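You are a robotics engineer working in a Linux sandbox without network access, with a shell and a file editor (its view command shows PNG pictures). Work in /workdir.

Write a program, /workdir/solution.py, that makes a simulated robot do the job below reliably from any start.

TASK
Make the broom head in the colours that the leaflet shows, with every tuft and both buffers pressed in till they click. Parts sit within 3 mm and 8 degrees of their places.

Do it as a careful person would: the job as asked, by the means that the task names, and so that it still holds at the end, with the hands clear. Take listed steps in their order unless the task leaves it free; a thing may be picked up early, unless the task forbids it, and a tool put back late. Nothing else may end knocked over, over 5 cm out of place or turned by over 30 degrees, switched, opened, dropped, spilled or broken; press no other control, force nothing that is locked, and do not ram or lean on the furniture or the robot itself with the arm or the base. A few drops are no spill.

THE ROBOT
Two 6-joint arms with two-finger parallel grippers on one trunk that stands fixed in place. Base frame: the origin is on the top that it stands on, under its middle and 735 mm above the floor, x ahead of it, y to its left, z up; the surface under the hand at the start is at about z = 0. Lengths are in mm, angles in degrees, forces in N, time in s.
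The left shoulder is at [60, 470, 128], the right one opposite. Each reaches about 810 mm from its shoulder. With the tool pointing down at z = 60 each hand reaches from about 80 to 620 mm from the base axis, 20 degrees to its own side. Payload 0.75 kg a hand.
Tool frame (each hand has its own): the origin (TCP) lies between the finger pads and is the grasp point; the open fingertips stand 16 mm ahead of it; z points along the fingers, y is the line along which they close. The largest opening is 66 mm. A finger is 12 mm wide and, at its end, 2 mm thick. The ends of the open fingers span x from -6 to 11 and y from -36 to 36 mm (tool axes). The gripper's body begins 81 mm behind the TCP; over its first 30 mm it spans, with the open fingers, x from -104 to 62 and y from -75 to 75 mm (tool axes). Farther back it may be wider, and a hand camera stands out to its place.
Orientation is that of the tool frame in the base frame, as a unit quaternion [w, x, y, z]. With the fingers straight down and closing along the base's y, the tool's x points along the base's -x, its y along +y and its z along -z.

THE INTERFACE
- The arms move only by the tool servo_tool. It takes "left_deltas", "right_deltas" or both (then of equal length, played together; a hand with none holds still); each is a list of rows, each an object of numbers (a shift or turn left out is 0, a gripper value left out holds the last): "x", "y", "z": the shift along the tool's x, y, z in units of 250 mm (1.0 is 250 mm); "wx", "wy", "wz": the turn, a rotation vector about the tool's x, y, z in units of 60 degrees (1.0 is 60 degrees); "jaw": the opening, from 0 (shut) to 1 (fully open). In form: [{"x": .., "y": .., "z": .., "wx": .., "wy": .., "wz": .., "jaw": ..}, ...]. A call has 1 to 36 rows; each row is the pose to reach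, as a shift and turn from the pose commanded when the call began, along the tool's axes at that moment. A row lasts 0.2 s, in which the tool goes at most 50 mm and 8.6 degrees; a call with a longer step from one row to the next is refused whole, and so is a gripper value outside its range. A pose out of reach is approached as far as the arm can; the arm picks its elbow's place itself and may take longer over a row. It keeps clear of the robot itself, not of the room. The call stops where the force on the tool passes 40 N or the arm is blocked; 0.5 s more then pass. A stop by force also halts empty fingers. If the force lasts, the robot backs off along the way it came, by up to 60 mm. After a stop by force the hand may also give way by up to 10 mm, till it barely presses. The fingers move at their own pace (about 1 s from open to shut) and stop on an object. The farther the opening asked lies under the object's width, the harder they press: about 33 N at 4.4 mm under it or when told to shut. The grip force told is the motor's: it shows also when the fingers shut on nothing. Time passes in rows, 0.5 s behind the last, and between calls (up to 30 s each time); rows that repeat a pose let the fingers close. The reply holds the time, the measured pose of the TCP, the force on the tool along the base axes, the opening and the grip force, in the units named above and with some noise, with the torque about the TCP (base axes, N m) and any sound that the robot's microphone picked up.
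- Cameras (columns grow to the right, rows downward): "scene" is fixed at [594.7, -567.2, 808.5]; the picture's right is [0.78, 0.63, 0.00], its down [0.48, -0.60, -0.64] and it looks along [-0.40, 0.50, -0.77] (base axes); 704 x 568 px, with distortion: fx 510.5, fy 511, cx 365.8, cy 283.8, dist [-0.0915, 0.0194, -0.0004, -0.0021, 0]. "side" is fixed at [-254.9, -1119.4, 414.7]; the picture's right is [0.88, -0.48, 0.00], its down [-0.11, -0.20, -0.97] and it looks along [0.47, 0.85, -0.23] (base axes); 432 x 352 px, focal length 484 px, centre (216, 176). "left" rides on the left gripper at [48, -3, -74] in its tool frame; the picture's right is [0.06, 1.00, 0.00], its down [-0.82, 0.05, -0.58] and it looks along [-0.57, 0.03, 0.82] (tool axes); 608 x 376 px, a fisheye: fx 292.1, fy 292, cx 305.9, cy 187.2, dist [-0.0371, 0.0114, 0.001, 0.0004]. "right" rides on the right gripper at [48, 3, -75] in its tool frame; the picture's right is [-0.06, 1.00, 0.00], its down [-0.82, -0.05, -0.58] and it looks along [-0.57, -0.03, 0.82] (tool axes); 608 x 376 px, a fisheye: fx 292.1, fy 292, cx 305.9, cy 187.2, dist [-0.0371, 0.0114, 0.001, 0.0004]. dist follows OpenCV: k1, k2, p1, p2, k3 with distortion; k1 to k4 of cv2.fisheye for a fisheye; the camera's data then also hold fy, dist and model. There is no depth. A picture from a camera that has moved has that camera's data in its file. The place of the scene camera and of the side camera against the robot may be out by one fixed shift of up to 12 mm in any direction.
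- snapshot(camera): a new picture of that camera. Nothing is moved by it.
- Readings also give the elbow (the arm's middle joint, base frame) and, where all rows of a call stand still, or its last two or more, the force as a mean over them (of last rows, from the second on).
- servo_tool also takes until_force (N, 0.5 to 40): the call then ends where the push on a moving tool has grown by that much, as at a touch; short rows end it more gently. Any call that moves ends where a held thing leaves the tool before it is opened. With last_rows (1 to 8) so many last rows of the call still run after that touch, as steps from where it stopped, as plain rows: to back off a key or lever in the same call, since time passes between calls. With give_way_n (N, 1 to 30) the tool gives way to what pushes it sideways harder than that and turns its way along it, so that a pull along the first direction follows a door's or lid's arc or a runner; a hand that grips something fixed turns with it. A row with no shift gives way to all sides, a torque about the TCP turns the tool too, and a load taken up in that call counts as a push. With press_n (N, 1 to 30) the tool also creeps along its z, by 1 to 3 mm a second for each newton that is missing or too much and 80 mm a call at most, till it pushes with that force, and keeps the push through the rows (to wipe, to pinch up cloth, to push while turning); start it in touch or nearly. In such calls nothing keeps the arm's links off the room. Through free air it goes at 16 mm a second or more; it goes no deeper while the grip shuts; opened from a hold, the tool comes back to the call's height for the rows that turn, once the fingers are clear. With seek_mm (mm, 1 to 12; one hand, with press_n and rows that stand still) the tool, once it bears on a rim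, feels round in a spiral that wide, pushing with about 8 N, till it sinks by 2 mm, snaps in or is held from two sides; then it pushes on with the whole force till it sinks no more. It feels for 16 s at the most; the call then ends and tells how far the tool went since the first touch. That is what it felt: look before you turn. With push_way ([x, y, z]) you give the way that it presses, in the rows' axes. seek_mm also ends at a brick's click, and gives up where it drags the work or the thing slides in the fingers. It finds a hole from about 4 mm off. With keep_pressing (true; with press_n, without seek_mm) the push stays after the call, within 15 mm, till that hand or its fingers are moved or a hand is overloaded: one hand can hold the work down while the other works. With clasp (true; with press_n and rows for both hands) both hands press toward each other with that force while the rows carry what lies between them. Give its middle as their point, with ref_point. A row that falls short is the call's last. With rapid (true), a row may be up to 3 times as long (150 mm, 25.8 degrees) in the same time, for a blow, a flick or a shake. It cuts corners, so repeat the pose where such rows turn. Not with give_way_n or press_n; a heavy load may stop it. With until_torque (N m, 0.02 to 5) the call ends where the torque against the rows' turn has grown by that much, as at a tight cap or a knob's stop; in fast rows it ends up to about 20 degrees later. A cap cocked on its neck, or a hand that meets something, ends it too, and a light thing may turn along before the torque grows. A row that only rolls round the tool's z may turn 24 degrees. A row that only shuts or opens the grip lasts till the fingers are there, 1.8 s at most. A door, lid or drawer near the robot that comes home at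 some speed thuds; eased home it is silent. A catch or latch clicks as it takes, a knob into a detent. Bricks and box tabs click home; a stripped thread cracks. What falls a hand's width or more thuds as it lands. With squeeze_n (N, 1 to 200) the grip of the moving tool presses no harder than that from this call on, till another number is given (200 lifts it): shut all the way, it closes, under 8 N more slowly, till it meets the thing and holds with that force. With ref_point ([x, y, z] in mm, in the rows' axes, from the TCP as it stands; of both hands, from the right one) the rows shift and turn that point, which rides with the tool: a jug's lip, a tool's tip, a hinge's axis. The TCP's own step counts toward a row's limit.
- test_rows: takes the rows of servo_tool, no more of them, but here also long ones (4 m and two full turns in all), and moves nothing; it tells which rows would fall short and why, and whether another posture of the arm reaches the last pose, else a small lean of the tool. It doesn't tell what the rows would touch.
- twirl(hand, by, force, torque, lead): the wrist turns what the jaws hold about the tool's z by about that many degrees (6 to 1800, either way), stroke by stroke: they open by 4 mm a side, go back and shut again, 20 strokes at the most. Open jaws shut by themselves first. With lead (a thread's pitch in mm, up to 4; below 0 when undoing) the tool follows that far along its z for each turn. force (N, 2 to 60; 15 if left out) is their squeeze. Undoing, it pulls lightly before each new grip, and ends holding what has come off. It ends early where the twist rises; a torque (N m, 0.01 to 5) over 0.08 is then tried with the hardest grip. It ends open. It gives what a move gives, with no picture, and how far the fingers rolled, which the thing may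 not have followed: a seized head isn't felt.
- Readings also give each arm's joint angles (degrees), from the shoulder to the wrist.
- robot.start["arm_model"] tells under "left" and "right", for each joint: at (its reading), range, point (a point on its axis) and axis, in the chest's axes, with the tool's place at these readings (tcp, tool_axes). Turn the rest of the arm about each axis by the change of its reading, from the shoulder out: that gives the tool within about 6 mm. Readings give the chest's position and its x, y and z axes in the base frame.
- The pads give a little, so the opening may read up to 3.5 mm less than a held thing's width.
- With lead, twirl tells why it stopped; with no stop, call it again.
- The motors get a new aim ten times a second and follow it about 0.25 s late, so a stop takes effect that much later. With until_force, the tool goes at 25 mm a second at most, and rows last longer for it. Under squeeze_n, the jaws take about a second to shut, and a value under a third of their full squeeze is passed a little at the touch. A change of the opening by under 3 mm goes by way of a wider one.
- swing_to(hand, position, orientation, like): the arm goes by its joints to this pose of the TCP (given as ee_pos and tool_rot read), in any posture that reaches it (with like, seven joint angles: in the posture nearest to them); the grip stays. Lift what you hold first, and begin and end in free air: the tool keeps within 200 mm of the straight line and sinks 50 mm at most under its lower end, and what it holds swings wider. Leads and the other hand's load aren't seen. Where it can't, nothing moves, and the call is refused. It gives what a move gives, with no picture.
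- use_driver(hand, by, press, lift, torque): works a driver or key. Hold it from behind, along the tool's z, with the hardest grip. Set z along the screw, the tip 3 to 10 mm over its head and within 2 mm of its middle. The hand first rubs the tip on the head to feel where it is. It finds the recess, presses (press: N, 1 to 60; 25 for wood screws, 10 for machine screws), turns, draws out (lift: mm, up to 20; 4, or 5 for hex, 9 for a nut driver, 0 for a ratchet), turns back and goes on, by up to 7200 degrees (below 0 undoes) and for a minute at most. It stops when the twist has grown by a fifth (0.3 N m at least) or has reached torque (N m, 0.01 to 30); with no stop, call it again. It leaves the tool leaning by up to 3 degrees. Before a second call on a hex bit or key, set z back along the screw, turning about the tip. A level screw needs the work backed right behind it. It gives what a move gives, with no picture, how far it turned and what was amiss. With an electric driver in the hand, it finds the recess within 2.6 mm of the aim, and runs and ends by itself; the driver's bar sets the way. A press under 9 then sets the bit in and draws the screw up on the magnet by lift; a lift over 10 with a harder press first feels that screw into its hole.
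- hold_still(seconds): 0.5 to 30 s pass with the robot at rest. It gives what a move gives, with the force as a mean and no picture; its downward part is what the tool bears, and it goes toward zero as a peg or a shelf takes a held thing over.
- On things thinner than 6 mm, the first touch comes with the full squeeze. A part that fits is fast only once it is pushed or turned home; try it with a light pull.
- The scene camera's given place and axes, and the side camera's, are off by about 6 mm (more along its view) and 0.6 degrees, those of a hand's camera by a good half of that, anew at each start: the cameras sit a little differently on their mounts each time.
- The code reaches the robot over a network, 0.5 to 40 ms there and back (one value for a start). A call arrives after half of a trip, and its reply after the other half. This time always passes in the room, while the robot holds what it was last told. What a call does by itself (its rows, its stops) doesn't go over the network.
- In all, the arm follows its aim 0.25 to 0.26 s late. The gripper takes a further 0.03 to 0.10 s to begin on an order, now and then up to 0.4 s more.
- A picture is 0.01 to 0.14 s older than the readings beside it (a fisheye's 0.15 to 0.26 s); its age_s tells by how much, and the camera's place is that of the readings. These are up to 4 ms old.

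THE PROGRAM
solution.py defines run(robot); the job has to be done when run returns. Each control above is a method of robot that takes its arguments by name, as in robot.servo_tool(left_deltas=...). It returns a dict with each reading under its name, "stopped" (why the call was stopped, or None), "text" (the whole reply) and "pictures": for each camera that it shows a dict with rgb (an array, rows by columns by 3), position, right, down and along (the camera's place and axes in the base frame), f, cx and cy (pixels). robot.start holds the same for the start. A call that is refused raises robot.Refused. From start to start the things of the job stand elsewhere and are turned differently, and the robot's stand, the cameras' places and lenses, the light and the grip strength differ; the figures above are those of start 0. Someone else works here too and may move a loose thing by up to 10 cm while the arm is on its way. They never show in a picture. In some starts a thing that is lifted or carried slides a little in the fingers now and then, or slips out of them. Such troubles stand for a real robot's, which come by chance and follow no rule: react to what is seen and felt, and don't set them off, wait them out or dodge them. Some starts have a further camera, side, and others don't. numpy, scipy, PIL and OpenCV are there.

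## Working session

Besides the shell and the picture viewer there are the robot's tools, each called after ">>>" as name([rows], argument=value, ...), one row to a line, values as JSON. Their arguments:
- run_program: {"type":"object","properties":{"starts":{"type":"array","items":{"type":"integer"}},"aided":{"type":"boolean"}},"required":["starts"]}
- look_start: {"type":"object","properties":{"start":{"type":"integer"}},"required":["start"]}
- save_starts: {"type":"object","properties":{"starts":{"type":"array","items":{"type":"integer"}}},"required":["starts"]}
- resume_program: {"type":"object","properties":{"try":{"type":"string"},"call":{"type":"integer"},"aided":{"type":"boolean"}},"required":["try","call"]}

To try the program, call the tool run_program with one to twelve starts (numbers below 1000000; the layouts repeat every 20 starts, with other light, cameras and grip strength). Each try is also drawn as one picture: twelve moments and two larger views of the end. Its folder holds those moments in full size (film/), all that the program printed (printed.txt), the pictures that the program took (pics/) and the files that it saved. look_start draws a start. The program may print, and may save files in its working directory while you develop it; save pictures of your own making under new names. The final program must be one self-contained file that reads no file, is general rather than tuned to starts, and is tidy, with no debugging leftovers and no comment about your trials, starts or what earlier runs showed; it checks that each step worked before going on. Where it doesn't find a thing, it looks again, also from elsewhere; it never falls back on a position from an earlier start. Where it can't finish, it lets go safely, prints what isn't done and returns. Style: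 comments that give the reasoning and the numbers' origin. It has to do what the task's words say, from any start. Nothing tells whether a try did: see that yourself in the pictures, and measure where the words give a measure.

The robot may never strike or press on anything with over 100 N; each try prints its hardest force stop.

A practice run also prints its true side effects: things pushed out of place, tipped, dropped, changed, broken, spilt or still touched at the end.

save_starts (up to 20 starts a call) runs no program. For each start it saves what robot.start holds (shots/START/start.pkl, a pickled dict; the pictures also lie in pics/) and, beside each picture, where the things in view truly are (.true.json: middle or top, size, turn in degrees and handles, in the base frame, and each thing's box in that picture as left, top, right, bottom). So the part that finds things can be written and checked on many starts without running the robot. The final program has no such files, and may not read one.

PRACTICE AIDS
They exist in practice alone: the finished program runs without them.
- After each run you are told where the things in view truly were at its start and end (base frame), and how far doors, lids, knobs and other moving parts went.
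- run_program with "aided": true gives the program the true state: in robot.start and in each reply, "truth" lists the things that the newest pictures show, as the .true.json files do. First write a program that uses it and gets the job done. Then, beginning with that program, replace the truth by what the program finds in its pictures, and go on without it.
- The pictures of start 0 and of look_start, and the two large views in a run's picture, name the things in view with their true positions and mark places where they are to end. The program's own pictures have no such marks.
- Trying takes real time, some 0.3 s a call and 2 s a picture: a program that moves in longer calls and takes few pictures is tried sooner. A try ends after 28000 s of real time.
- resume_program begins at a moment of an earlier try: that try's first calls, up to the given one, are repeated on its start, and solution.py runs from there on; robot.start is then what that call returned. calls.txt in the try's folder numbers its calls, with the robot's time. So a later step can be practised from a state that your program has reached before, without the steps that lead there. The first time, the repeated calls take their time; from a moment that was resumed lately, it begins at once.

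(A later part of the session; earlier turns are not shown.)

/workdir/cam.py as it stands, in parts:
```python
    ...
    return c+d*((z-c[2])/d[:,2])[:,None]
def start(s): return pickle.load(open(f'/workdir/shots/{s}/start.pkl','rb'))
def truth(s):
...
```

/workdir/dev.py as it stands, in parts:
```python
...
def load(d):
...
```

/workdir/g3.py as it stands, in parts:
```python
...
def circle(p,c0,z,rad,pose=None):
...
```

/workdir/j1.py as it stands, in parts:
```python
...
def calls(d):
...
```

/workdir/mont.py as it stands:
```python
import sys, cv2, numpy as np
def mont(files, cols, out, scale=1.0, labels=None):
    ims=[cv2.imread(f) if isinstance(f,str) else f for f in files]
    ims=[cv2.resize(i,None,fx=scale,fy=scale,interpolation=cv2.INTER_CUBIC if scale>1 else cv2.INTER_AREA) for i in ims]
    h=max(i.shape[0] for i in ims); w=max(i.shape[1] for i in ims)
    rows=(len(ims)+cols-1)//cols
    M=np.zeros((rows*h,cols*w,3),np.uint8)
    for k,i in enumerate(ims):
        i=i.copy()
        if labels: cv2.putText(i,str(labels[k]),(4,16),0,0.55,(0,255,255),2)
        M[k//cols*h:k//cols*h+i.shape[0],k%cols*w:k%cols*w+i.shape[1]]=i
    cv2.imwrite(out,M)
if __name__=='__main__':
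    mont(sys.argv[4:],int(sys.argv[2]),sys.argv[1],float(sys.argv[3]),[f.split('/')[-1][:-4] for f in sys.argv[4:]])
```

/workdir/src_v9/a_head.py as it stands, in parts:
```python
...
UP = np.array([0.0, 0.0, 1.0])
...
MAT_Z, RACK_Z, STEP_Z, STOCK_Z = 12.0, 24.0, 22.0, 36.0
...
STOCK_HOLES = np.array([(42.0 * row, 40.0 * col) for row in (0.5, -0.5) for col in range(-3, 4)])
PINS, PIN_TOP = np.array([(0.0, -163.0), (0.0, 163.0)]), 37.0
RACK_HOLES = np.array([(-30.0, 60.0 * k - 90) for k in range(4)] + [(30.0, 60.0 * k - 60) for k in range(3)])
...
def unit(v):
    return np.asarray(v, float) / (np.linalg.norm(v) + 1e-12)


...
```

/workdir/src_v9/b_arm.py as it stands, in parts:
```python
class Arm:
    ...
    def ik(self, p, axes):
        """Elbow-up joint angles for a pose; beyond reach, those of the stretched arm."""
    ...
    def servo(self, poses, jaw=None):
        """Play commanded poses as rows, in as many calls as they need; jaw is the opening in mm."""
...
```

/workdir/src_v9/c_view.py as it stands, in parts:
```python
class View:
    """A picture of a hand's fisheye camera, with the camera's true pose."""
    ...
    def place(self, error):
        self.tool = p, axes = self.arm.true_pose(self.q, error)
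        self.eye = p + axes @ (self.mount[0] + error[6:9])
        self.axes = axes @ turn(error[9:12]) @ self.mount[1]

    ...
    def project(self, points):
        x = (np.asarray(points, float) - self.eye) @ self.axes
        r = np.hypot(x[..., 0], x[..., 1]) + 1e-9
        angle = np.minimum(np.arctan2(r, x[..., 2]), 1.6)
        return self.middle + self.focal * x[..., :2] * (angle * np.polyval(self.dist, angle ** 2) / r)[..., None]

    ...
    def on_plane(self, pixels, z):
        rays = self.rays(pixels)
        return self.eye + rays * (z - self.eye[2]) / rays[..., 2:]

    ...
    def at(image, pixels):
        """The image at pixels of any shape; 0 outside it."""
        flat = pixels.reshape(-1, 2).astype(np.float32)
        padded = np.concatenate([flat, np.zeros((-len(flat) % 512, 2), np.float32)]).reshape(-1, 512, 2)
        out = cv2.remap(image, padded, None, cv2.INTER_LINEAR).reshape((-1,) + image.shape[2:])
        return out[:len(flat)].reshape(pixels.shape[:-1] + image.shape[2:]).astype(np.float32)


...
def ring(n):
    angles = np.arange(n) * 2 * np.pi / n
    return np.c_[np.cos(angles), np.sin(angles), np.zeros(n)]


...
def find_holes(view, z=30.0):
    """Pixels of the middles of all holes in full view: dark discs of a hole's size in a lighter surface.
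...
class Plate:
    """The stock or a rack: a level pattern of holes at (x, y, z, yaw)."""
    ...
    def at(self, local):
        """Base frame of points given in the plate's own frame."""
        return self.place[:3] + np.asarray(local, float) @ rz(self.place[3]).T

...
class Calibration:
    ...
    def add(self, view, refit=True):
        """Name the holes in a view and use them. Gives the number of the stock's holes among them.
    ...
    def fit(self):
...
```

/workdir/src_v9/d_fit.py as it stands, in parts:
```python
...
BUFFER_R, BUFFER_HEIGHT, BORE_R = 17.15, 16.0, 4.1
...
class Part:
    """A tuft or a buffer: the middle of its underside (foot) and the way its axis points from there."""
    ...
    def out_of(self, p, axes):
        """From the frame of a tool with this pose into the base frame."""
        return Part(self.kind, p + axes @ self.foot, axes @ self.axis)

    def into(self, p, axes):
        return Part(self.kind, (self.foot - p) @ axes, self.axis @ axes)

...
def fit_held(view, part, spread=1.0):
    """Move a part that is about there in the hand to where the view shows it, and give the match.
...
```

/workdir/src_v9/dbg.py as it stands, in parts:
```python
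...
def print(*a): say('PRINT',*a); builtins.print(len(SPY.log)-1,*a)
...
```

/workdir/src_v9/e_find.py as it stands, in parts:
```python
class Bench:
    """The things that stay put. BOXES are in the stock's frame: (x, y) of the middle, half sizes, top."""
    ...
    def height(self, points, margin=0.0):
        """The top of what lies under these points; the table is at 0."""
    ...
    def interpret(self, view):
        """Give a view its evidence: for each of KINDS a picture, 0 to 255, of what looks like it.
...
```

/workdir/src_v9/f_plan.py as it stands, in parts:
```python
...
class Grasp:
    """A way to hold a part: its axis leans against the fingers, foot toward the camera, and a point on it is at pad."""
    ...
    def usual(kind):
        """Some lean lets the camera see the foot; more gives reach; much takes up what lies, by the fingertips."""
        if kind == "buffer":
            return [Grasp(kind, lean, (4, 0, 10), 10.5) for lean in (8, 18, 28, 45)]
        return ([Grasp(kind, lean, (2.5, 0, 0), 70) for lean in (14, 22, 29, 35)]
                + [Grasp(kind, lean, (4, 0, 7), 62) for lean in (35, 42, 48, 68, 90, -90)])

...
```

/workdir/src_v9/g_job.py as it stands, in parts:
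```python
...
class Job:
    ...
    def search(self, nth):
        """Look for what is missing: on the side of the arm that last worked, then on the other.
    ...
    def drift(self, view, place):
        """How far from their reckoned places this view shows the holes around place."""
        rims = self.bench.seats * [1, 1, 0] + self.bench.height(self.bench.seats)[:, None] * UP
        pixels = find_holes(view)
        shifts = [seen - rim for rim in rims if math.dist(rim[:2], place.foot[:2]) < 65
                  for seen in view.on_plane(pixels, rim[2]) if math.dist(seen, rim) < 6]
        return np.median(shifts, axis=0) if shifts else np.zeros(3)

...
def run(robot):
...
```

View /workdir/v/c91.png

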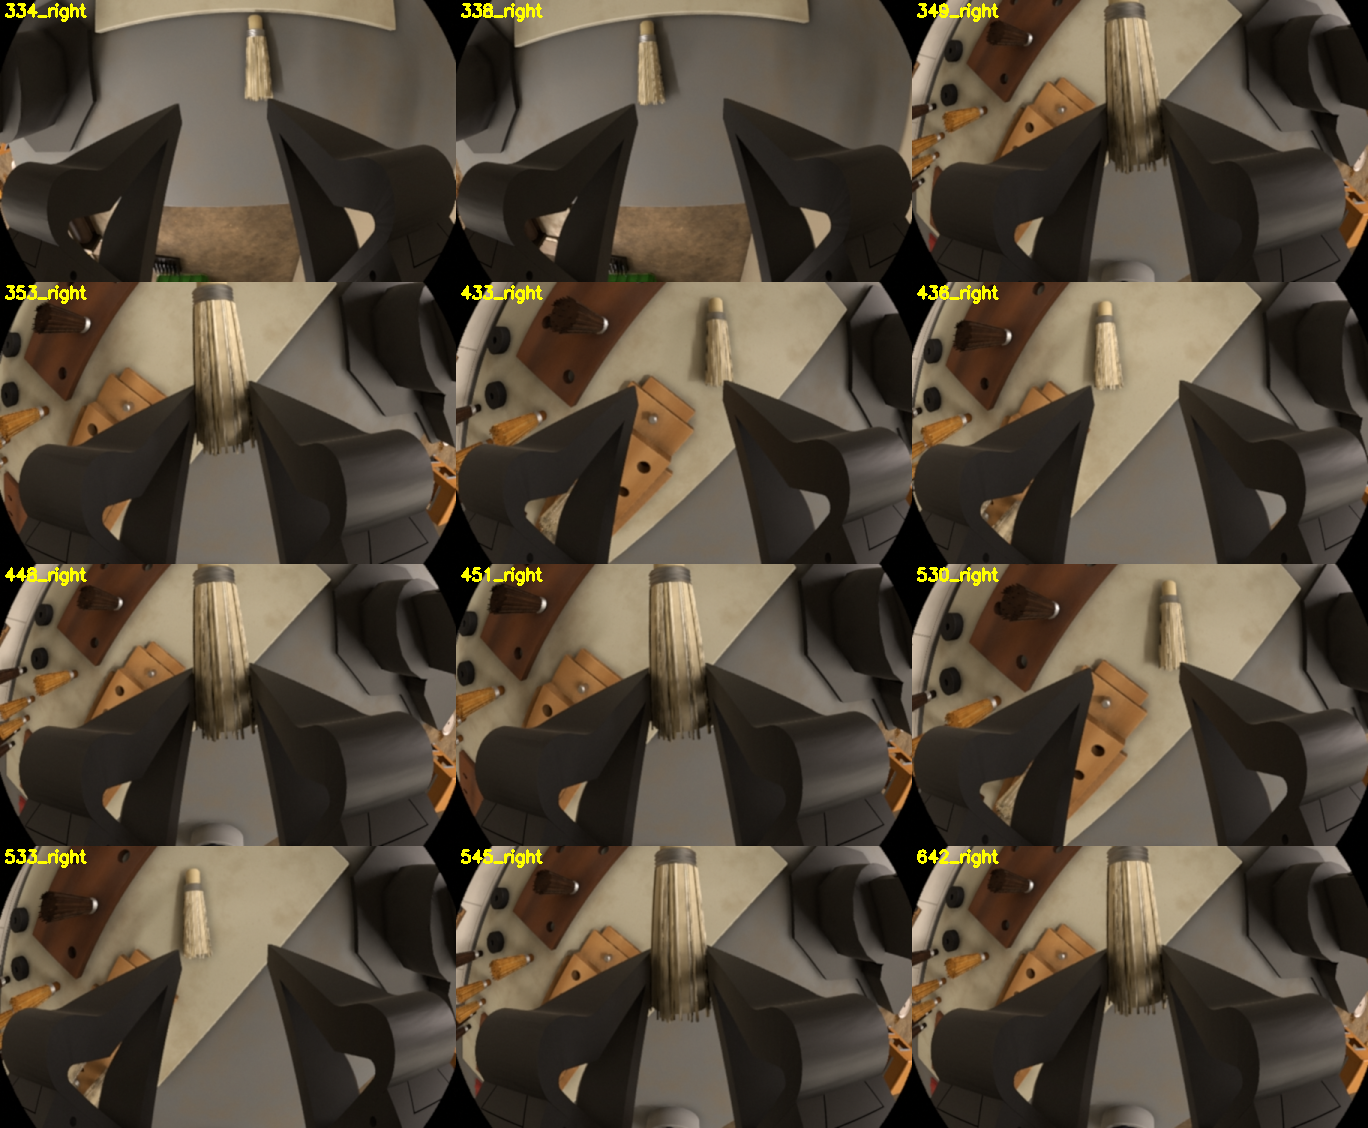

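View /workdir/v/b91.png

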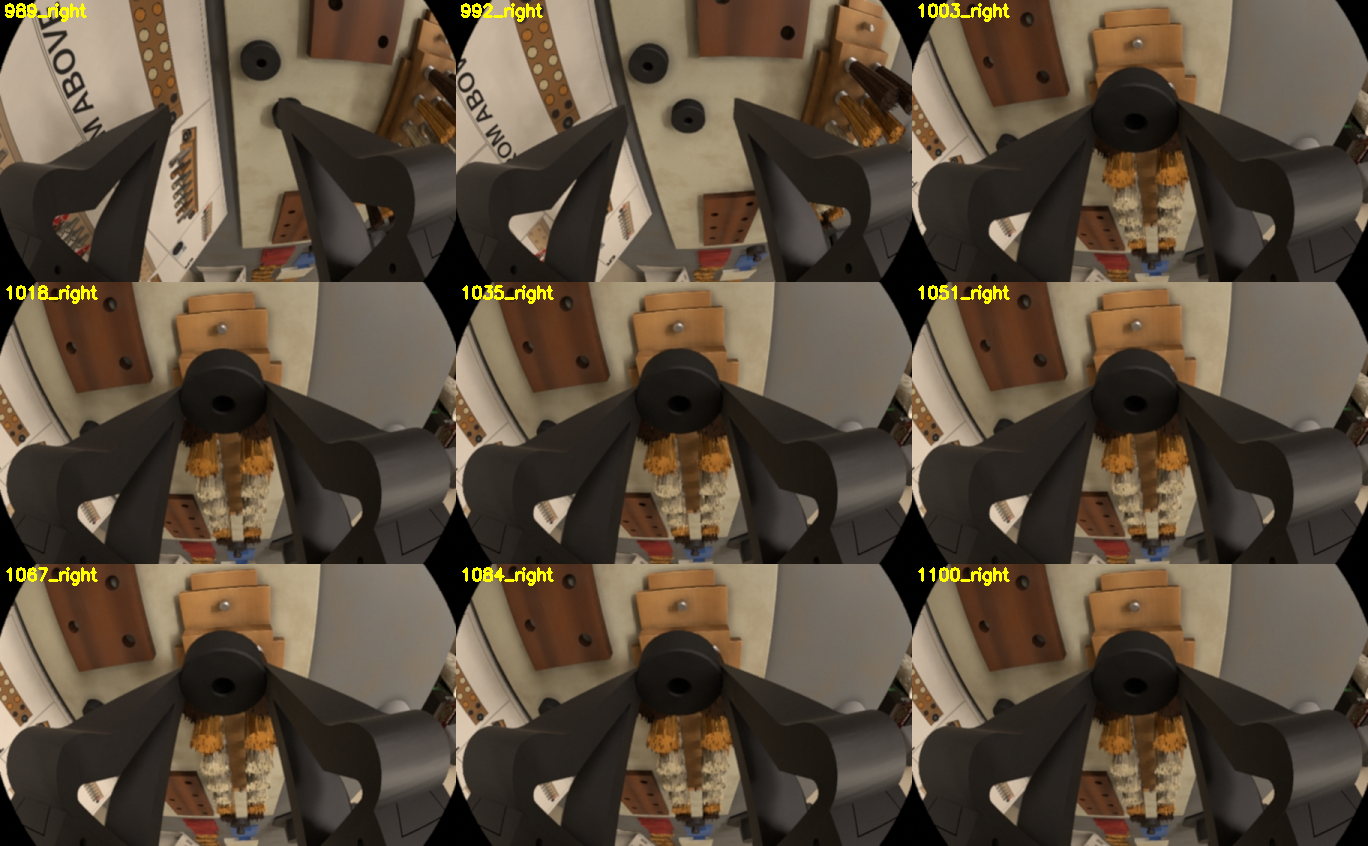

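```bash
cd /workdir && cat k2.py; echo ----; cat src/dbg.py; echo ----; cat runs/032_start91/pics/353_right.json; ls runs | tr '\n' ' ' | tail -c 1500; nproc
```

```text
from dev import *
import time
def job_at(run,call=10**9):
    L,K=pickle.load(open(f'/workdir/runs/{run}/log.pkl','rb'))
    S=[k for i,t,k in K if t in('state','stock') and i<=call][-1]
    class R: start=L[0][2]
    j=Job(R)
    for a,e in zip(j.arms,S['err']): a.error=e
    j.calibration.stock=Plate(STOCK_HOLES,S['plates'][0]); j.bench=Bench(j.calibration.stock,j.arms); j.bench.sheet=S['sheet']; j.planner=Planner(j.bench,j.arms)
    j.seats=[Part(*p) for p in S['seats']]; j.placed=[j.seats[i] for i in S['placed']]; j.loose=[Part(*p) for p in S['loose']]
    return j
if __name__=='__main__':
    j=job_at('018_start4'); p=[p for p in j.loose if not p.upright][0]; print(p.foot,p.axis,j.bench.stock.place, j.bench.stock.local(p.foot))
    arm=j.arms[1]
    for g in Grasp.all_for('cream')[4:]:
        place=p;held=g.held
        frame = rz(heading(place.axis)) @ ry(math.degrees(math.acos(min(1, place.axis[2]))))
        upright = shortest_turn(DOWN @ held.axis, UP) @ DOWN
        for roll in range(0,360,15):
            axes = frame @ rz(roll) @ upright; q=place.foot-axes@held.foot
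            if axes[2,2]<-.3 and abs(axes[2,1])<.1: print(g.lean,roll,q,arm.aim(q,axes).round(),round(arm.strain(q,axes),2),round(arm.strain(np.r_[q[:2],OVER],axes),2),j.planner.crowding(q,axes,38.6,j.others(p)), j.planner.best_pose(arm,held,p,j.others(p))[0])
----


import pickle, time, traceback, builtins
class Spy:
    """dev only: records calls"""
    def __init__(s,robot): s._r=robot; s.start=robot.start; s.Refused=robot.Refused; s.log=[('start',{},s.cp(robot.start))]; s.truth=robot.start.get('truth'); s.t=0
    def cp(s,r):
        d={k:v for k,v in r.items() if k!='pictures'}; d['pictures']={c:{a:b for a,b in p.items() if a!='rgb'} for c,p in r.get('pictures',{}).items()}; return d
    def __getattr__(s,n):
        f=getattr(s._r,n)
        def g(**k):
            r=f(**k); s.log.append((n,k,s.cp(r))); s.truth=r.get('truth',s.truth); s.t=r.get('time_s',s.t)
            extra={a:b for a,b in r.items() if not a.startswith(('left','right','chest')) and a not in('text','pictures','truth','time_s','taken','head pan, tilt','stops so far') and b}
            if extra: say('   reply',n,extra)
            return r
        return g
SPY=None; _F=None; KEEP=[]; JOB=None
def fmt(x):
    if isinstance(x,np.ndarray): return np.round(x,2 if np.abs(x).max(initial=0)<=1 else 1).tolist()
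    if isinstance(x,(float,np.floating)): return round(float(x),2)
    if isinstance(x,Part): return '%s%s%s'%(x.kind,fmt(x.foot),'' if x.axis[2]==1 else fmt(x.axis))
    if isinstance(x,Arm): return x.name
    return x
def say(*a):
    global _F
    if _F is None: _F=open('say.txt','w')
    builtins.print('%d %.0fs'%(len(SPY.log)-1,SPY.t),*map(fmt,a),file=_F,flush=True)
def print(*a): say('PRINT',*a); builtins.print(len(SPY.log)-1,*a)
def keep(tag,**k): KEEP.append((len(SPY.log)-1,tag,k))
def T3(p): return (p.kind,p.foot.copy(),p.axis.copy())
def wrap(owner,name,before=None,after=None):
    f=owner[name] if isinstance(owner,dict) else getattr(owner,name)
    def g(*a,**k):
        if before: before(*a,**k)
        r=f(*a,**k)
        if after: after(r,*a,**k)
        return r
    if isinstance(owner,dict): owner[name]=g
    else: setattr(owner,name,g)
def state(j): return dict(err=[a.error for a in j.arms],plates=[p.place.copy() for p in j.calibration.plates],sheet=j.bench.sheet,seats=[T3(p) for p in j.seats],placed=[j.seats.index(p) for p in j.placed],loose=[T3(p) for p in j.loose],busy=j.busy and j.busy.name,held=j.held and T3(j.held),board=[a.board_colour for a in j.arms])
def restore(j,S):
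    for a,e,b in zip(j.arms,S['err'],S['board']): a.error=e; a.board_colour=b
    j.calibration.stock=Plate(STOCK_HOLES,S['plates'][0]); j.bench=Bench(j.calibration.stock,j.arms); j.bench.sheet=S['sheet']; j.planner=Planner(j.bench,j.arms)
    j.seats=[Part(*p) for p in S['seats']]; j.placed=[j.seats[i] for i in S['placed']]; j.loose=[Part(*p) for p in S['loose']]
    j.busy={a.name:a for a in j.arms}.get(S['busy']); j.held=S['held'] and Part(*S['held'])
    for a in j.arms: a.swing(*a.pose)
def near_truth(p):
    c=p.at(p.length/2); T=[t for t in SPY.truth or [] if p.kind in t['name']]
    if not T: return ''
    t=min(T,key=lambda t:math.dist(c,t['centre'])); return 'truth-%s tilt %s'%(fmt(np.array(t['centre'])-c),t['tilt'])
G=globals(); PICK=[0]; PRE=[None]; TRY=[0]; GOAL=[None]; CFG=dict(inject=None,resume=None); RNG=np.random.default_rng(1)
wrap(Job,'take_stock',after=lambda r,j,l:(say('STOCK',j.missing(),*[p for p in j.loose if not p.upright]),keep('stock',**state(j))))
wrap(Job,'moves',before=lambda j,k:keep('state',**state(j)))
wrap(Job,'step',before=lambda j,m:say('PICK',m.arm,m.part,'L',(str(m.grasp.lean) if m.grasp else 'SHOVE')+('' if m.place else 'M%.0f'%m.cost),'q',m.arm.aim(*m.pose).round()))
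wrap(Job,'pick',before=lambda j,m:m.place or say('  makeshift',m.cost,m.grasp.held,'open',m.grasp.opening,m.grasp.width,m.pose[0],m.pose[1][:,2],m.pose[1][:,1]),after=lambda r,j,m:say('  gap',m.arm.gap,j.held))
wrap(Job,'shove',before=lambda j,m:say('  shove',m.cost,m.pose[0],m.pose[1][:,2],m.pose[1][:,1]))
wrap(Job,'lay',before=lambda j,a,p,ax,d=0:say(' PUT',p,'lay%d'%d))
wrap(Job,'put',before=lambda j,a,p:(say(' PUT',p,'seat' if p in j.seats else 'rack'),TRY.__setitem__(0,0)))
wrap(Job,'poke',before=lambda j,a,p,s,ax:say('POKE',a,s))
QS=[]
wrap(G,'fit_upright',after=lambda r,*a:QS.append(r)); wrap(G,'fit_free',after=lambda r,*a:QS.append(r))
_insp=Job.inspect
def _inspect(j,a,p,ax):
    QS.clear()
    try: _insp(j,a,p,ax)
    finally: say('  look',max(QS,default=0.),p,near_truth(p),np.array(QS)); keep('look',part=T3(p),q=max(QS,default=0))
Job.inspect=_inspect
wrap(Job,'look_over',after=lambda r,j:(say('OVER',len(j.placed)),keep('over',**state(j))))
_travel=Job.travel
def _chaos(j,a,p,ax,jaw=None):
    if j.held and CFG.get('drops') and math.dist(a.pose[0][:2],p[:2])>60 and RNG.random()<CFG['rate']:
        CFG['drops']-=1; d=p-a.pose[0]; d[2]=0; q=p-unit(d)*min(np.linalg.norm(d)*.8,RNG.uniform(30,170)); _travel(j,a,q,ax); a.move(a.within_reach(q+unit(d)*50,ax),jaw=50,step=25); a.grip(50); a.grip(0); say('PRINT dev drop',q)
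        raise Trouble('dropped')
    _travel(j,a,p,ax,jaw)
Job.travel=_chaos
wrap(G,'fit_held',before=lambda v,p,s:PRE.__setitem__(0,T3(p)),after=lambda r,v,p,s:(say('  held',r,p.into(*v.tool),'gap',v.gap,'q',v.q.round(),near_truth(p)),keep('held',part=T3(p),prior=PRE[0],q=r)))
wrap(Job,'drift',after=lambda r,*a:say('  drift',r))
_over=Job.bring_over
def _bring(j,a,place):
    ax,goal=_over(j,a,place); TRY[0]+=1
    if CFG['inject'] and TRY[0]==1 and place in j.seats:
        d=rz(RNG.uniform(0,360))[:,0]*RNG.choice(CFG['inject'][not place.is_tuft]); say('  inject',np.linalg.norm(d),d); goal=goal+d
    return ax,goal
Job.bring_over=_bring
_lower=Arm.lower
def _low(a,pt,goal,free=0.0):
    n=len(SPY.log); GOAL[0]=goal; T=[a.where(pt)-goal]; sv=a.servo
    def servo(*x): sv(*x); T.append(a.where(pt)-goal)
    a.servo=servo
    try: r=_lower(a,pt,goal,free)
    finally: del a.servo
    T=np.array(T); cross=T[np.abs(T[:,2]-free).argmin()]
    say('  lower',r,'n',len(T)-1,'start',T[0],'cross',cross,'end',T[-1],'F',a.force); keep('lower',T=T,free=free,arm=a.name,n0=n-1); return r
Arm.lower=_low
wrap(Arm,'push',after=lambda r,a,pt,f:say('    push',float(f),'at',a.where(pt)-GOAL[0],'F',a.force))
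wrap(Job,'__init__',after=lambda r,j,robot:G.__setitem__('JOB',j))
_know=Job.get_to_know_the_bench
def _get(j):
    global RNG
    RNG=np.random.default_rng(int(abs(sum(SPY.start['left_ee_pos']))*10))
    if not SPY.start['time_s']: return _know(j)
    for name,call in CFG['resume']:
        L,K=pickle.load(open(f'/workdir/runs/{name}/log.pkl','rb'))
        if math.dist(L[call][2]['left_ee_pos']+L[call][2]['right_ee_pos'],SPY.start['left_ee_pos']+SPY.start['right_ee_pos'])<2: break
    say('resume',name,call)
    restore(j,[k for i,t,k in K if t in('state','dropped') and i<=call+1][-1])
Job.get_to_know_the_bench=_get
_moves=Job.moves
def _mv(j,k):
    CFG.setdefault('kind0',k)
    if CFG.get('one_kind') and k!=CFG['kind0']: raise SystemError('kind done')
    if CFG.get('shoves'):
        for p in j.loose:
            m=j.planner.shove(p,j.others(p),j.arms) if abs(j.bench.stock.local(p.middle)[0])<110 and abs(j.bench.stock.local(p.middle)[1])<200 else None
            if m: CFG['shoves']-=1; return iter([m])
    return _moves(j,k)
Job.moves=_mv
_run=run
def run(robot):
    global SPY
    SPY=Spy(robot)
    try: _run(SPY)
    except Exception: say(traceback.format_exc()); builtins.print(traceback.format_exc()[-600:])
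    finally: pickle.dump((SPY.log,KEEP),open('log.pkl','wb'))
----
{"position": [219.6, -287.2, 229.8], "right": [-0.8044, -0.5933, 0.0299], "down": [-0.5703, 0.7854, 0.2405], "along": [-0.1663, 0.1764, -0.9702], "f": 292.1, "cx": 305.9, "cy": 187.2, "fy": 292.0, "dist": [-0.0371, 0.0114, 0.001, 0.0004], "model": "fisheye", "age_s": 0.179} 018_start15 018_start17 018_start2 018_start4 018_start6 018_start7 018_start8 019_start1 019_start12 019_start13 019_start16 019_start17 019_start19 019_start2 019_start3 019_start4 019_start5 019_start7 019_start8 020_start4 021_start17 022_start20 022_start21 022_start22 022_start23 022_start24 022_start25 022_start26 022_start27 022_start28 022_start29 022_start30 022_start31 023_start20 023_start22 023_start23 023_start24 023_start29 023_start32 023_start33 023_start34 023_start35 023_start36 023_start37 023_start38 024_start20 024_start22 024_start23 024_start24 024_start25 024_start33 024_start37 025_start39 025_start40 025_start41 025_start42 025_start43 025_start44 025_start45 025_start46 025_start47 025_start48 025_start49 025_start50 026_start51 026_start52 026_start53 026_start54 026_start55 026_start56 026_start57 026_start58 026_start59 026_start60 026_start61 026_start62 027_start59 028_start59 029_start63 029_start64 029_start65 029_start66 029_start67 029_start68 029_start69 029_start70 029_start71 029_start72 029_start73 029_start74 030_start51 030_start53 030_start56 030_start57 030_start60 030_start62 030_start63 030_start64 030_start68 030_start69 030_start71 030_start74 031_start75 031_start76 031_start77 031_start78 031_start79 031_start80 031_start81 031_start82 031_start83 031_start84 031_start85 031_start86 032_start87 032_start88 032_start89 032_start90 032_start91 032_start92 032_start93 032_start94 032_start95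 032_start96 032_start97 032_start98 2
```

>>> save_starts(starts=[75,76,77,78,79,80,81,82,83,84,85,86,87,88,89,90,91,92,93,94])

```text
shots/75: start.pkl, pics/000_scene.true.json, pics/000_right.true.json, pics/000_left.true.json, pics/000_side.true.json
shots/76: start.pkl, pics/000_scene.true.json, pics/000_right.true.json, pics/000_left.true.json, pics/000_side.true.json
shots/77: start.pkl, pics/000_scene.true.json, pics/000_right.true.json, pics/000_left.true.json, pics/000_side.true.json
shots/78: start.pkl, pics/000_scene.true.json, pics/000_right.true.json, pics/000_left.true.json, pics/000_side.true.json
shots/79: start.pkl, pics/000_scene.true.json, pics/000_right.true.json, pics/000_left.true.json, pics/000_side.true.json
shots/80: start.pkl, pics/000_scene.true.json, pics/000_right.true.json, pics/000_left.true.json, pics/000_side.true.json
shots/81: start.pkl, pics/000_scene.true.json, pics/000_right.true.json, pics/000_left.true.json, pics/000_side.true.json
shots/82: start.pkl, pics/000_scene.true.json, pics/000_right.true.json, pics/000_left.true.json, pics/000_side.true.json
shots/83: start.pkl, pics/000_scene.true.json, pics/000_right.true.json, pics/000_left.true.json, pics/000_side.true.json
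shots/84: start.pkl, pics/000_scene.true.json, pics/000_right.true.json, pics/000_left.true.json, pics/000_side.true.json
shots/85: start.pkl, pics/000_scene.true.json, pics/000_right.true.json, pics/000_left.true.json, pics/000_side.true.json
shots/86: start.pkl, pics/000_scene.true.json, pics/000_right.true.json, pics/000_left.true.json, pics/000_side.true.json
shots/87: start.pkl, pics/000_scene.true.json, pics/000_right.true.json, pics/000_left.true.json, pics/000_side.true.json
shots/88: start.pkl, pics/000_scene.true.json, pics/000_right.true.json, pics/000_left.true.json, pics/000_side.true.json
shots/89: start.pkl, pics/000_scene.true.json, pics/000_right.true.json, pics/000_left.true.json, pics/000_side.true.json
shots/90: start.pkl, pics/000_scene.true.json, pics/000_right.true.json, pics/000_left.true.json, pics/000_side.true.json
shots/91: start.pkl, pics/000_scene.true.json, pics/000_right.true.json, pics/000_left.true.json, pics/000_side.true.json
shots/92: start.pkl, pics/000_scene.true.json, pics/000_right.true.json, pics/000_left.true.json, pics/000_side.true.json
shots/93: start.pkl, pics/000_scene.true.json, pics/000_right.true.json, pics/000_left.true.json, pics/000_side.true.json
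shots/94: start.pkl, pics/000_scene.true.json, pics/000_right.true.json, pics/000_left.true.json, pics/000_side.true.json
```

>>> save_starts(starts=[95,96,97,98])

```text
shots/95: start.pkl, pics/000_scene.true.json, pics/000_right.true.json, pics/000_left.true.json, pics/000_side.true.json
shots/96: start.pkl, pics/000_scene.true.json, pics/000_right.true.json, pics/000_left.true.json, pics/000_side.true.json
shots/97: start.pkl, pics/000_scene.true.json, pics/000_right.true.json, pics/000_left.true.json, pics/000_side.true.json
shots/98: start.pkl, pics/000_scene.true.json, pics/000_right.true.json, pics/000_left.true.json, pics/000_side.true.json
```

```bash
cd /workdir && cat dev.py; cat > w1.py <<'EOF'
import glob,pickle,numpy as np,collections,re
R=collections.defaultdict(list)
for f in sorted(glob.glob('runs/02[2-9]*/say.txt')+glob.glob('runs/030*/say.txt')):
    lean=None
    for l in open(f):
        m=re.search(r' PICK (\w+) (cream|golden|dark|buffer).* L (\S+)',l)
        if m: kind,lean=m.group(2),m.group(3)
        m=re.search(r'  held (\S+)',l)
        if m and 'M' not in lean: R[kind,lean].append(float(m.group(1)))
for k in sorted(R,key=lambda k:(k[0],float(k[1]))):
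    v=np.array(R[k]); print(k,len(v),np.percentile(v,[0,5,50,100]).round(2),(v<=.6).sum())
EOF
python w1.py
for d in runs/031* runs/032*; do python - $d <<'EOF'
import sys
c=[l.split()[3] for l in open(sys.argv[1]+'/calls.txt')]
# a swing followed by servo, hold, snap and then servo.. with the same arm = retry; just count swings
print(sys.argv[1][5:],c.count('swing_to'),[i+1 for i in range(len(c)) if c[i]=='swing_to' and i>len(c)-200])
EOF
done
```

```text
import glob,pickle,cv2,numpy as np,json
np.set_printoptions(suppress=True,linewidth=170,precision=2)
for f in sorted(glob.glob('/workdir/src/[a-z]_*.py')): exec(compile(open(f).read(),f,'exec'))
from mont import mont
def load(d):
    o=pickle.load(open(f'/workdir/runs/{d}/log.pkl','rb'))
    if isinstance(o,list): return [('snapshot' if r['tag']=='snap' else r['tag'],{},r) for r in o],[]
    import os
    files=iter(sorted((f for f in os.listdir(f'/workdir/runs/{d}/pics') if f.endswith('png') and not f.startswith('000')),key=lambda f:int(f.split('_')[0])))
    for n,k,r in o[0][1:]:
        for c,p in r.get('pictures',{}).items():
            if 'rgb' not in p:
                f=next(files); assert c in f; p['rgb']=cv2.imread(f'/workdir/runs/{d}/pics/{f}')[...,::-1].copy()
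    return o
def views(L,err=None):
    class R: start=L[0][2]
    arms={h:Arm(R,h) for h in('left','right')}; V={}
    if err is not None: arms['left'].error,arms['right'].error=[np.r_[e,np.zeros(17-len(e))] for e in err]
    for i,(n,k,r) in enumerate(L):
        if 'left_ee_pos' in r:
            for a in arms.values(): a.read(r)
        for h in arms:
            if h in r.get('pictures',{}) and i>0: V[i]=View(arms[h],r['pictures'][h])
    return arms,V
def bgr(a): return np.clip(a,0,255).astype(np.uint8)[...,::-1].copy()
def truth(s):
    T={}
    for c in ('scene','left','right','side'):
        for t in json.load(open(f'/workdir/shots/{s%20}/pics/000_{c}.true.json'))['things']: T[(t['name'],tuple(t['centre']))]=t
    return list(T.values())
def scene(s):
    L,K=load(s); C=pickle.load(open(f'/tmp/cal_{s}.pkl','rb')); arms,V=views(L,C['err'])
    T={}
    for n,k,r in L:
        for t in r.get('truth',[]): T[(t['name'],tuple(t['centre']))]=t
    return arms,list(V.values()),Plate(STOCK_HOLES,C['plates'][0]),[Plate(RACK_HOLES,p) for p in C['plates'][1:]],list(T.values())
('buffer', '8') 97 [0.88 0.92 0.98 1.04] 0
('buffer', '18') 13 [0.84 0.84 0.93 1.01] 0
('buffer', '28') 3 [0.99 0.99 0.99 1.  ] 0
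('cream', '-90') 2 [1.02 1.02 1.02 1.03] 0
('cream', '14') 684 [0.26 0.85 1.03 1.38] 4
('cream', '22') 4 [0.85 0.87 1.04 1.2 ] 0
('cream', '35') 32 [0.67 0.75 0.82 1.  ] 0
('cream', '42') 77 [0.34 0.65 0.83 1.08] 4
('cream', '48') 22 [0.75 0.76 0.86 1.06] 0
('cream', '68') 22 [0.69 0.69 0.75 0.92] 0
('cream', '90') 10 [0.7  0.74 0.86 0.94] 0
('dark', '14') 402 [0.79 0.85 0.93 1.06] 0
('dark', '22') 6 [0.84 0.85 0.9  0.97] 0
('dark', '29') 4 [0.96 0.96 1.   1.05] 0
('dark', '42') 23 [0.54 0.76 0.96 1.04] 1
('dark', '48') 8 [0.92 0.93 0.96 1.08] 0
('dark', '68') 4 [0.71 0.71 0.78 0.84] 0
('dark', '90') 2 [0.65 0.65 0.66 0.67] 0
('golden', '-90') 2 [1.11 1.11 1.12 1.12] 0
('golden', '14') 422 [0.72 0.87 1.01 1.14] 0
('golden', '22') 10 [0.93 0.94 0.98 1.06] 0
('golden', '29') 15 [0.86 0.87 1.02 1.08] 0
('golden', '42') 46 [0.62 0.82 0.97 1.07] 0
('golden', '48') 4 [0.86 0.86 0.96 1.08] 0
('golden', '68') 4 [0.64 0.64 0.75 0.87] 0
031_start75 20 [823, 891, 958, 997, 1005, 1008]
031_start76 15 [644, 703, 732, 760, 768, 771]
031_start77 19 [676, 710, 802, 841, 849, 852]
031_start78 18 [500, 532, 567, 602, 638, 678, 686, 689]
031_start79 24 [698, 727, 743, 758, 775, 791, 807, 830, 868, 876, 879]
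031_start80 14 [532, 565, 597, 629, 668, 676, 679]
031_start81 17 [777, 792, 837, 866, 906, 914, 917]
031_start82 16 [654, 717, 730, 814, 822, 825]
031_start83 17 [596, 633, 669, 704, 745, 753, 756]
031_start84 12 [466, 501, 566, 600, 639, 647, 650]
031_start85 15 [515, 609, 636, 663, 671, 674]
031_start86 13 [471, 542, 606, 646, 654, 657]
032_start87 17 [565, 601, 635, 653, 740, 748, 751]
032_start88 11 [601, 666, 705, 713, 716]
032_start89 15 [528, 627, 654, 682, 690, 693]
032_start90 19 [506, 540, 574, 635, 675, 683, 686]
032_start91 24 [956, 972, 988, 1004, 1021, 1036, 1083, 1120, 1128, 1131]
032_start92 12 [468, 533, 598, 641, 649, 652]
032_start93 15 [474, 541, 582, 614, 652, 660, 663]
032_start94 14 [542, 656, 698, 706, 709]
032_start95 16 [491, 555, 615, 636, 678, 686, 689]
032_start96 15 [658, 717, 731, 811, 819, 822]
032_start97 20 [769, 782, 839, 917, 925, 928]
032_start98 18 [480, 513, 548, 580, 613, 652, 660, 663]
```

```bash
cd /workdir && cat > w2.py <<'EOF'
from dev import *
import os,sys
def replay(run):
    s=int(run.split('start')[1]); S=pickle.load(open(f'shots/{s}/start.pkl','rb'))
    class R: start=S
    job=Job(R); arms={a.name:a for a in job.arms}; mounts={}
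    for h,a in arms.items(): mounts[h]=View(a,S['pictures'][h]).mount
    fs=sorted((f[:-4] for f in os.listdir(f'runs/{run}/pics') if f.endswith('png') and not f.startswith('000')),key=lambda f:int(f.split('_')[0]))
    def view(f,gap=66):
        h=f.split('_')[1]; a=arms[h]; p=json.load(open(f'runs/{run}/pics/{f}.json')); p['rgb']=cv2.imread(f'runs/{run}/pics/{f}.png')[...,::-1].copy()
        p['position']=np.array(p['position']); C=Rotation.from_matrix(np.array([p['right'],p['down'],p['along']]).T).as_matrix()
        ax=C@mounts[h][1].T; a.read_pose=(p['position']-ax@mounts[h][0],ax); a.q=a.ik(*a.read_pose); a.gap=gap
        return View(a,p)
    return job,fs,view
def calibrated(run):
    job,fs,view=replay(run); c=f'/tmp/c_{run}.pkl'
    if os.path.exists(c): 
        E,P,B=pickle.load(open(c,'rb'))
        for a,e,b in zip(job.arms,E,B): a.error=e; a.board_colour=b
        job.calibration.stock=Plate(STOCK_HOLES,P[0]); job.calibration.racks=[Plate(RACK_HOLES,p) for p in P[1:]]
        job.bench=Bench(job.calibration.stock,job.arms)
    else:
        it=iter(fs); V=[]
        for a in job.arms:
            while not job.calibration.add(view(next(it))): pass
            for _ in range(5): job.calibration.add(view(next(it)))
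            for _ in range(14): V.append(view(next(it))); job.calibration.add(V[-1],refit=False)
            job.calibration.fit()
        job.bench=Bench(job.calibration.stock,job.arms)
        for v in V: v.place(v.arm.error); job.bench.interpret(v)
        pickle.dump(([a.error for a in job.arms],[p.place for p in job.calibration.plates],[a.board_colour for a in job.arms]),open(c,'wb'))
    return job,fs,view
if __name__=='__main__':
    for r in sys.argv[1:]:
        job,fs,view=calibrated(r); print(r,job.calibration.stock.place,[p.place for p in job.calibration.racks]); print(fs[-24:])
EOF
time python w2.py 032_start91 031_start79
```

```text
032_start91 [262.6  -33.32  36.     0.66] [array([384.81, 198.16,  24.  ,   0.65]), array([ 390.35, -261.89,   24.  ,    0.67])]
['936_left', '939_left', '959_right', '970_right', '973_right', '989_right', '992_right', '1003_right', '1018_right', '1035_right', '1051_right', '1067_right', '1084_right', '1100_right', '1121_right', '1124_right', '1133_right', '1148_left', '1151_left', '1160_left', '1176_left', '1179_left', '1185_right', '1188_right']
031_start79 [205.08  64.52  36.    -0.13] [array([330.51, 294.17,  24.  ,  -0.15]), array([ 329.59, -165.93,   24.  ,   -0.12])]
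['665_left', '668_left', '689_right', '699_right', '702_right', '723_left', '733_left', '736_left', '755_right', '758_right', '769_right', '785_right', '801_right', '817_right', '834_right', '850_right', '867_right', '890_left', '893_left', '901_left', '920_left', '923_left', '929_right', '932_right']
real	0m45.242s
user	0m43.765s
sys	0m1.455s
```

```bash
cd /workdir && cat > w3.py <<'EOF'
from w2 import *
ims=[];labs=[]
for r,names in (('032_start91',['1003_right','1018_right','1100_right','1133_right']),('031_start79',['769_right','785_right','867_right','901_left'])):
    job,fs,view=calibrated(r)
    for f in names:
        v=job.bench.interpret(view(f,32)); a=v.arm
        held=Grasp.usual('buffer')[0].held; part=held.out_of(*v.tool); q=fit_held(v,part); h=part.into(*v.tool)
        pin=min((job.bench.stock.at([*p,PIN_TOP-STOCK_Z]) for p in PINS),key=lambda p:math.dist(p,v.eye))
        place=Part('buffer',pin*[1,1,0]+STEP_Z*UP)
        print(r,f,round(q,2),h.foot,h.axis,'drift',job.drift(v,place),'q',v.q,'tool z',v.tool[1][:,2])
        rims=job.bench.seats*[1,1,0]+job.bench.height(job.bench.seats)[:,None]*UP; px=find_holes(v)
        print('    ',[(s-rim)[:2].round(1).tolist() for rim in rims for s in v.on_plane(px,rim[2]) if math.dist(s,rim)<8])
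        im=cv2.resize(bgr(v.rgb),None,fx=4,fy=4,interpolation=cv2.INTER_CUBIC)
        def dots(P,c):
            for u in v.project(P): cv2.circle(im,tuple(((u+.5)*4).astype(int)),1,c,-1)
        dots(pin+ring(24)*3.5,(0,255,0)); dots(place.foot+ring(24)*3.5,(255,0,0))
        side=unit(np.cross(part.axis,[0,1,.01])); sp=ring(40)[:,:2]@[side,np.cross(side,part.axis)]
        dots(part.at(16)+sp*BUFFER_R,(0,255,255)); dots(part.at(16)+sp[::2]*BORE_R,(0,255,255)); dots(part.at(0)+sp*BUFFER_R,(0,0,255))
        ims.append(im[80:900,900:1500]); labs.append(f)
mont(ims,4,'v/pins.png',.62,labs)
EOF
python w3.py
```

```text
032_start91 1003_right 0.99 [ 5.76  0.54 21.23] [-0.12  0.01 -0.99] drift [0. 0. 0.] q [ 50.28 -83.37 101.21   4.02  68.04 -39.38] tool z [ 0.    0.14 -0.99]
     [[0.1, -0.6], [-0.4, -0.5], [-0.3, -0.6], [-1.0, -0.2], [-0.8, -0.7]]
032_start91 1018_right 1.0 [ 5.92  0.49 21.21] [-0.13  0.02 -0.99] drift [0. 0. 0.] q [ 51.17 -82.31 100.89   3.27  68.52 -38.5 ] tool z [-0.    0.12 -0.99]
     [[-0.3, -0.2], [-0.2, -0.4], [-0.9, -0.1], [-0.7, -0.4]]
032_start91 1100_right 0.99 [ 6.08  0.54 21.19] [-0.14  0.01 -0.99] drift [0. 0. 0.] q [ 50.72 -82.95 101.43   4.17  67.43 -39.02] tool z [ 0.    0.14 -0.99]
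     [[-0.2, -0.3], [-0.0, -0.5], [-0.7, -0.1]]
032_start91 1133_right 0.98 [ 5.94  0.54 21.21] [-0.12  0.01 -0.99] drift [0. 0. 0.] q [ 55.41 -32.23  22.38   6.36 100.2  -75.91] tool z [-0.09  0.1  -0.99]
     [[0.1, -0.9], [0.1, -1.2]]
031_start79 769_right 1.05 [ 7.27  0.95 21.12] [-0.08  0.02 -1.  ] drift [0. 0. 0.] q [ 67.91 -72.44  88.17   3.03  65.9  -17.92] tool z [-0.    0.13 -0.99]
     [[-0.2, -0.1], [-0.0, -0.2]]
031_start79 785_right 1.03 [ 7.46  0.94 21.37] [-0.11  0.02 -0.99] drift [0. 0. 0.] q [ 67.71 -71.82  87.14   2.98  67.73 -18.05] tool z [-0.01  0.11 -0.99]
     [[0.9, 1.9], [-0.3, -0.2], [-0.1, -0.2], [-0.8, -0.0]]
031_start79 867_right 1.0 [ 8.7   0.87 21.49] [-0.24  0.02 -0.97] drift [0. 0. 0.] q [ 65.98 -75.56  93.25   6.31  59.18 -21.53] tool z [-0.01  0.22 -0.97]
     [[-0.1, -0.4], [-0.6, -0.5]]
031_start79 901_left 0.95 [ 5.85  0.04 18.57] [-0.11 -0.   -0.99] drift [0. 0. 0.] q [-56.91 -93.78 112.53  -3.06  63.79  37.73] tool z [ 0.   -0.14 -0.99]
     [[0.6, -0.3], [0.6, -0.3], [0.8, -0.3], [0.9, -0.2]]
```

View /workdir/v/pins.png

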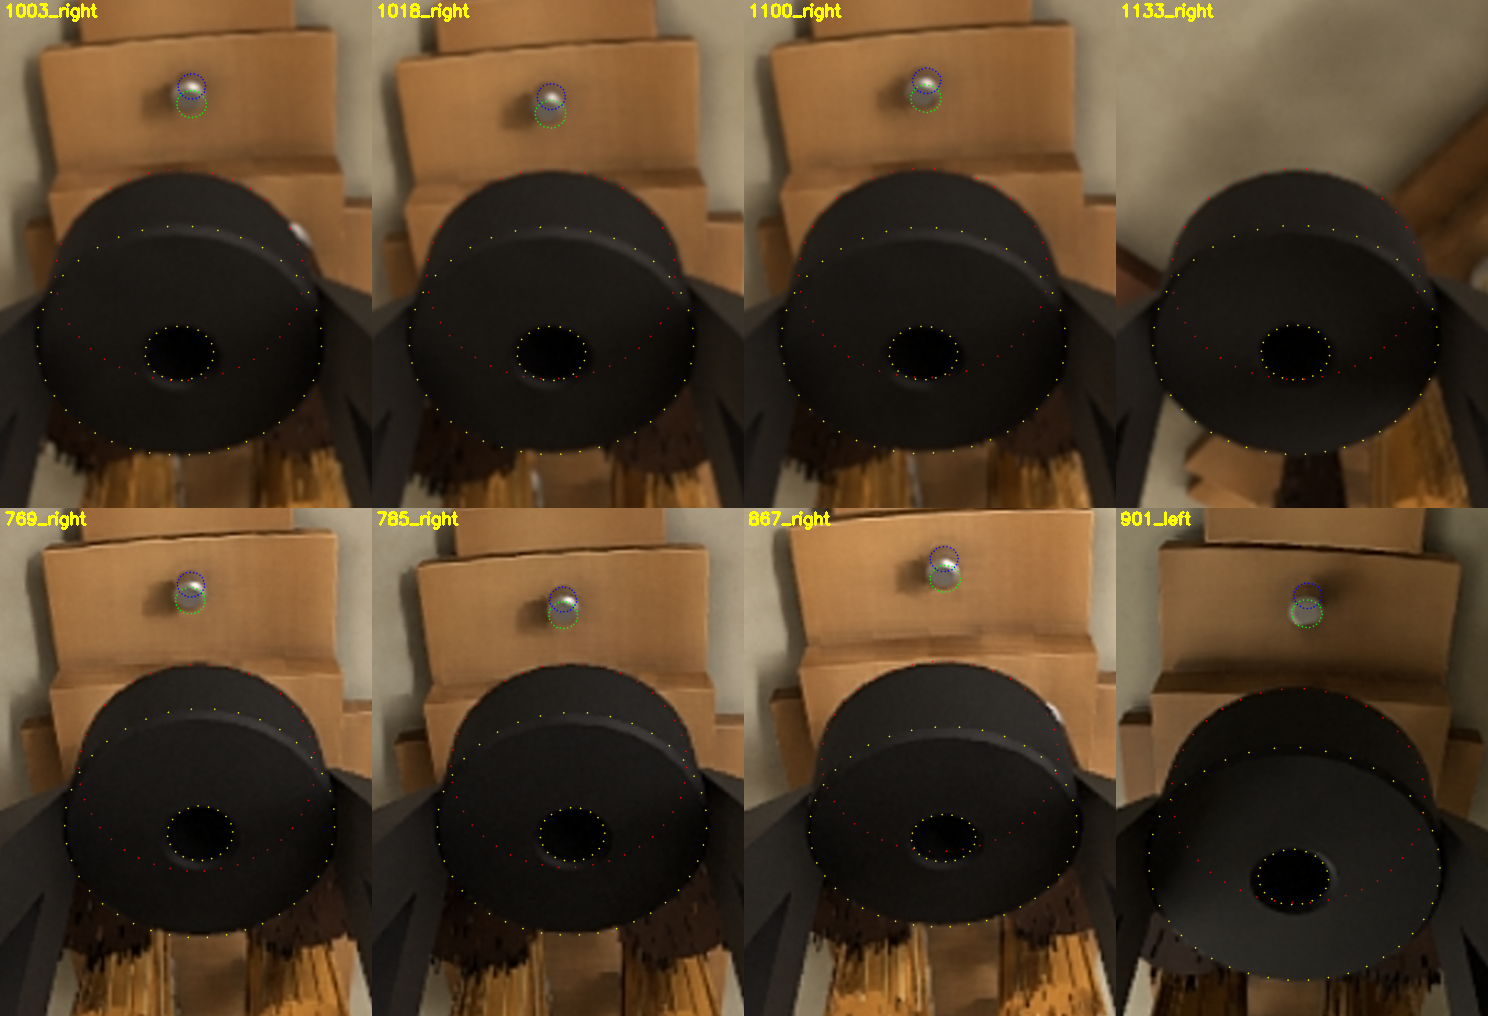

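```bash
cd /workdir && cat > w4.py <<'EOF'
import glob,re,numpy as np
np.set_printoptions(suppress=True,precision=2,linewidth=170)
rows=[]
for f in sorted(glob.glob('runs/02[2-9]*/say.txt')+glob.glob('runs/030*/say.txt')):
    cur=None
    for l in open(f):
        m=re.search(r' PICK (\w+) (cream|golden|dark|buffer).* L (\S+)',l)
        if m: arm,lean=m.group(1),m.group(3); cur=None
        m=re.search(r' PUT buffer\[(\S+), (\S+), .*seat',l)
        if m: cur=dict(run=f.split('/')[1],arm=arm,lean=lean,y=float(m.group(2)),x=float(m.group(1)),tries=[],inj=False); rows.append(cur)
        if cur is not None:
            if 'inject' in l: cur['inj']=True
            m=re.search(r'  lower (\S+) n.*cross (\[.*?\]) end (\[.*?\])',l)
            if m: cur['tries'].append([float(m.group(1)),eval(m.group(2)),eval(m.group(3)),None])
            m=re.search(r'push \S+ at (\[.*?\])',l)
            if m and cur['tries']: cur['tries'][-1][3]=eval(m.group(1))
rows=[r for r in rows if r['tries'] and not r['inj']]
print(len(rows),np.bincount([len(r['tries']) for r in rows]))
for r in rows:
    if len(r['tries'])>1: print(r['run'],r['arm'],r['lean'],r['x'],r['y'],[(t[0],t[2][:2]) for t in r['tries']])
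for arm in('left','right'):
    for s in(1,-1):
        R=[r for r in rows if r['arm']==arm and r['y']*s>0 and len(r['tries'])==1 and r['tries'][0][3]]
        if R:
            for k,n in((1,'cross'),(2,'end'),(3,'push')):
                A=np.array([r['tries'][0][k] for r in R]); print(arm,s,len(R),n,A.mean(0),A.std(0))
EOF
python w4.py
```

```text
100 [ 0 91  9]
023_start33 left 8 206.8 180.4 [(12.96, [1.4, -3.2]), (0.79, [-0.36, -0.15])]
024_start25 right 28 253.8 -97.4 [(12.79, [0.4, 2.2]), (0.8, [0.23, 0.24])]
026_start51 right 8 263.3 -197.1 [(13.71, [1.2, 1.5]), (0.83, [-0.0, -0.98])]
026_start55 right 8 206.0 -152.3 [(12.6, [0.5, 2.0]), (0.19, [0.42, -0.96])]
026_start62 left 8 213.8 181.0 [(13.29, [1.4, -2.7]), (0.62, [-0.01, 0.62])]
029_start66 right 8 261.1 -98.1 [(11.88, [1.0, 3.2]), (0.36, [0.9, 0.22])]
029_start69 right 8 211.2 -149.7 [(13.71, [0.7, 2.2]), (1.1, [0.0, -0.9])]
030_start63 left 8 261.1 225.3 [(14.22, [1.0, -2.4]), (1.86, [-0.2, 1.3])]
030_start71 right 8 263.0 -197.3 [(13.83, [0.8, 2.7]), (0.94, [0.3, -1.4])]
left 1 47 cross [-0.04 -0.08 16.08] [0.43 0.47 0.72]
left 1 47 end [-0.14  0.18  0.88] [0.38 0.45 0.65]
left 1 47 push [-0.18  0.2   0.87] [0.38 0.44 0.62]
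right -1 44 cross [ 0.   -0.03 16.07] [0.6  0.48 0.74]
right -1 44 end [ 0.08 -0.26  0.58] [0.39 0.52 0.58]
right -1 44 push [ 0.13 -0.36  0.32] [0.38 0.46 0.8 ]
```

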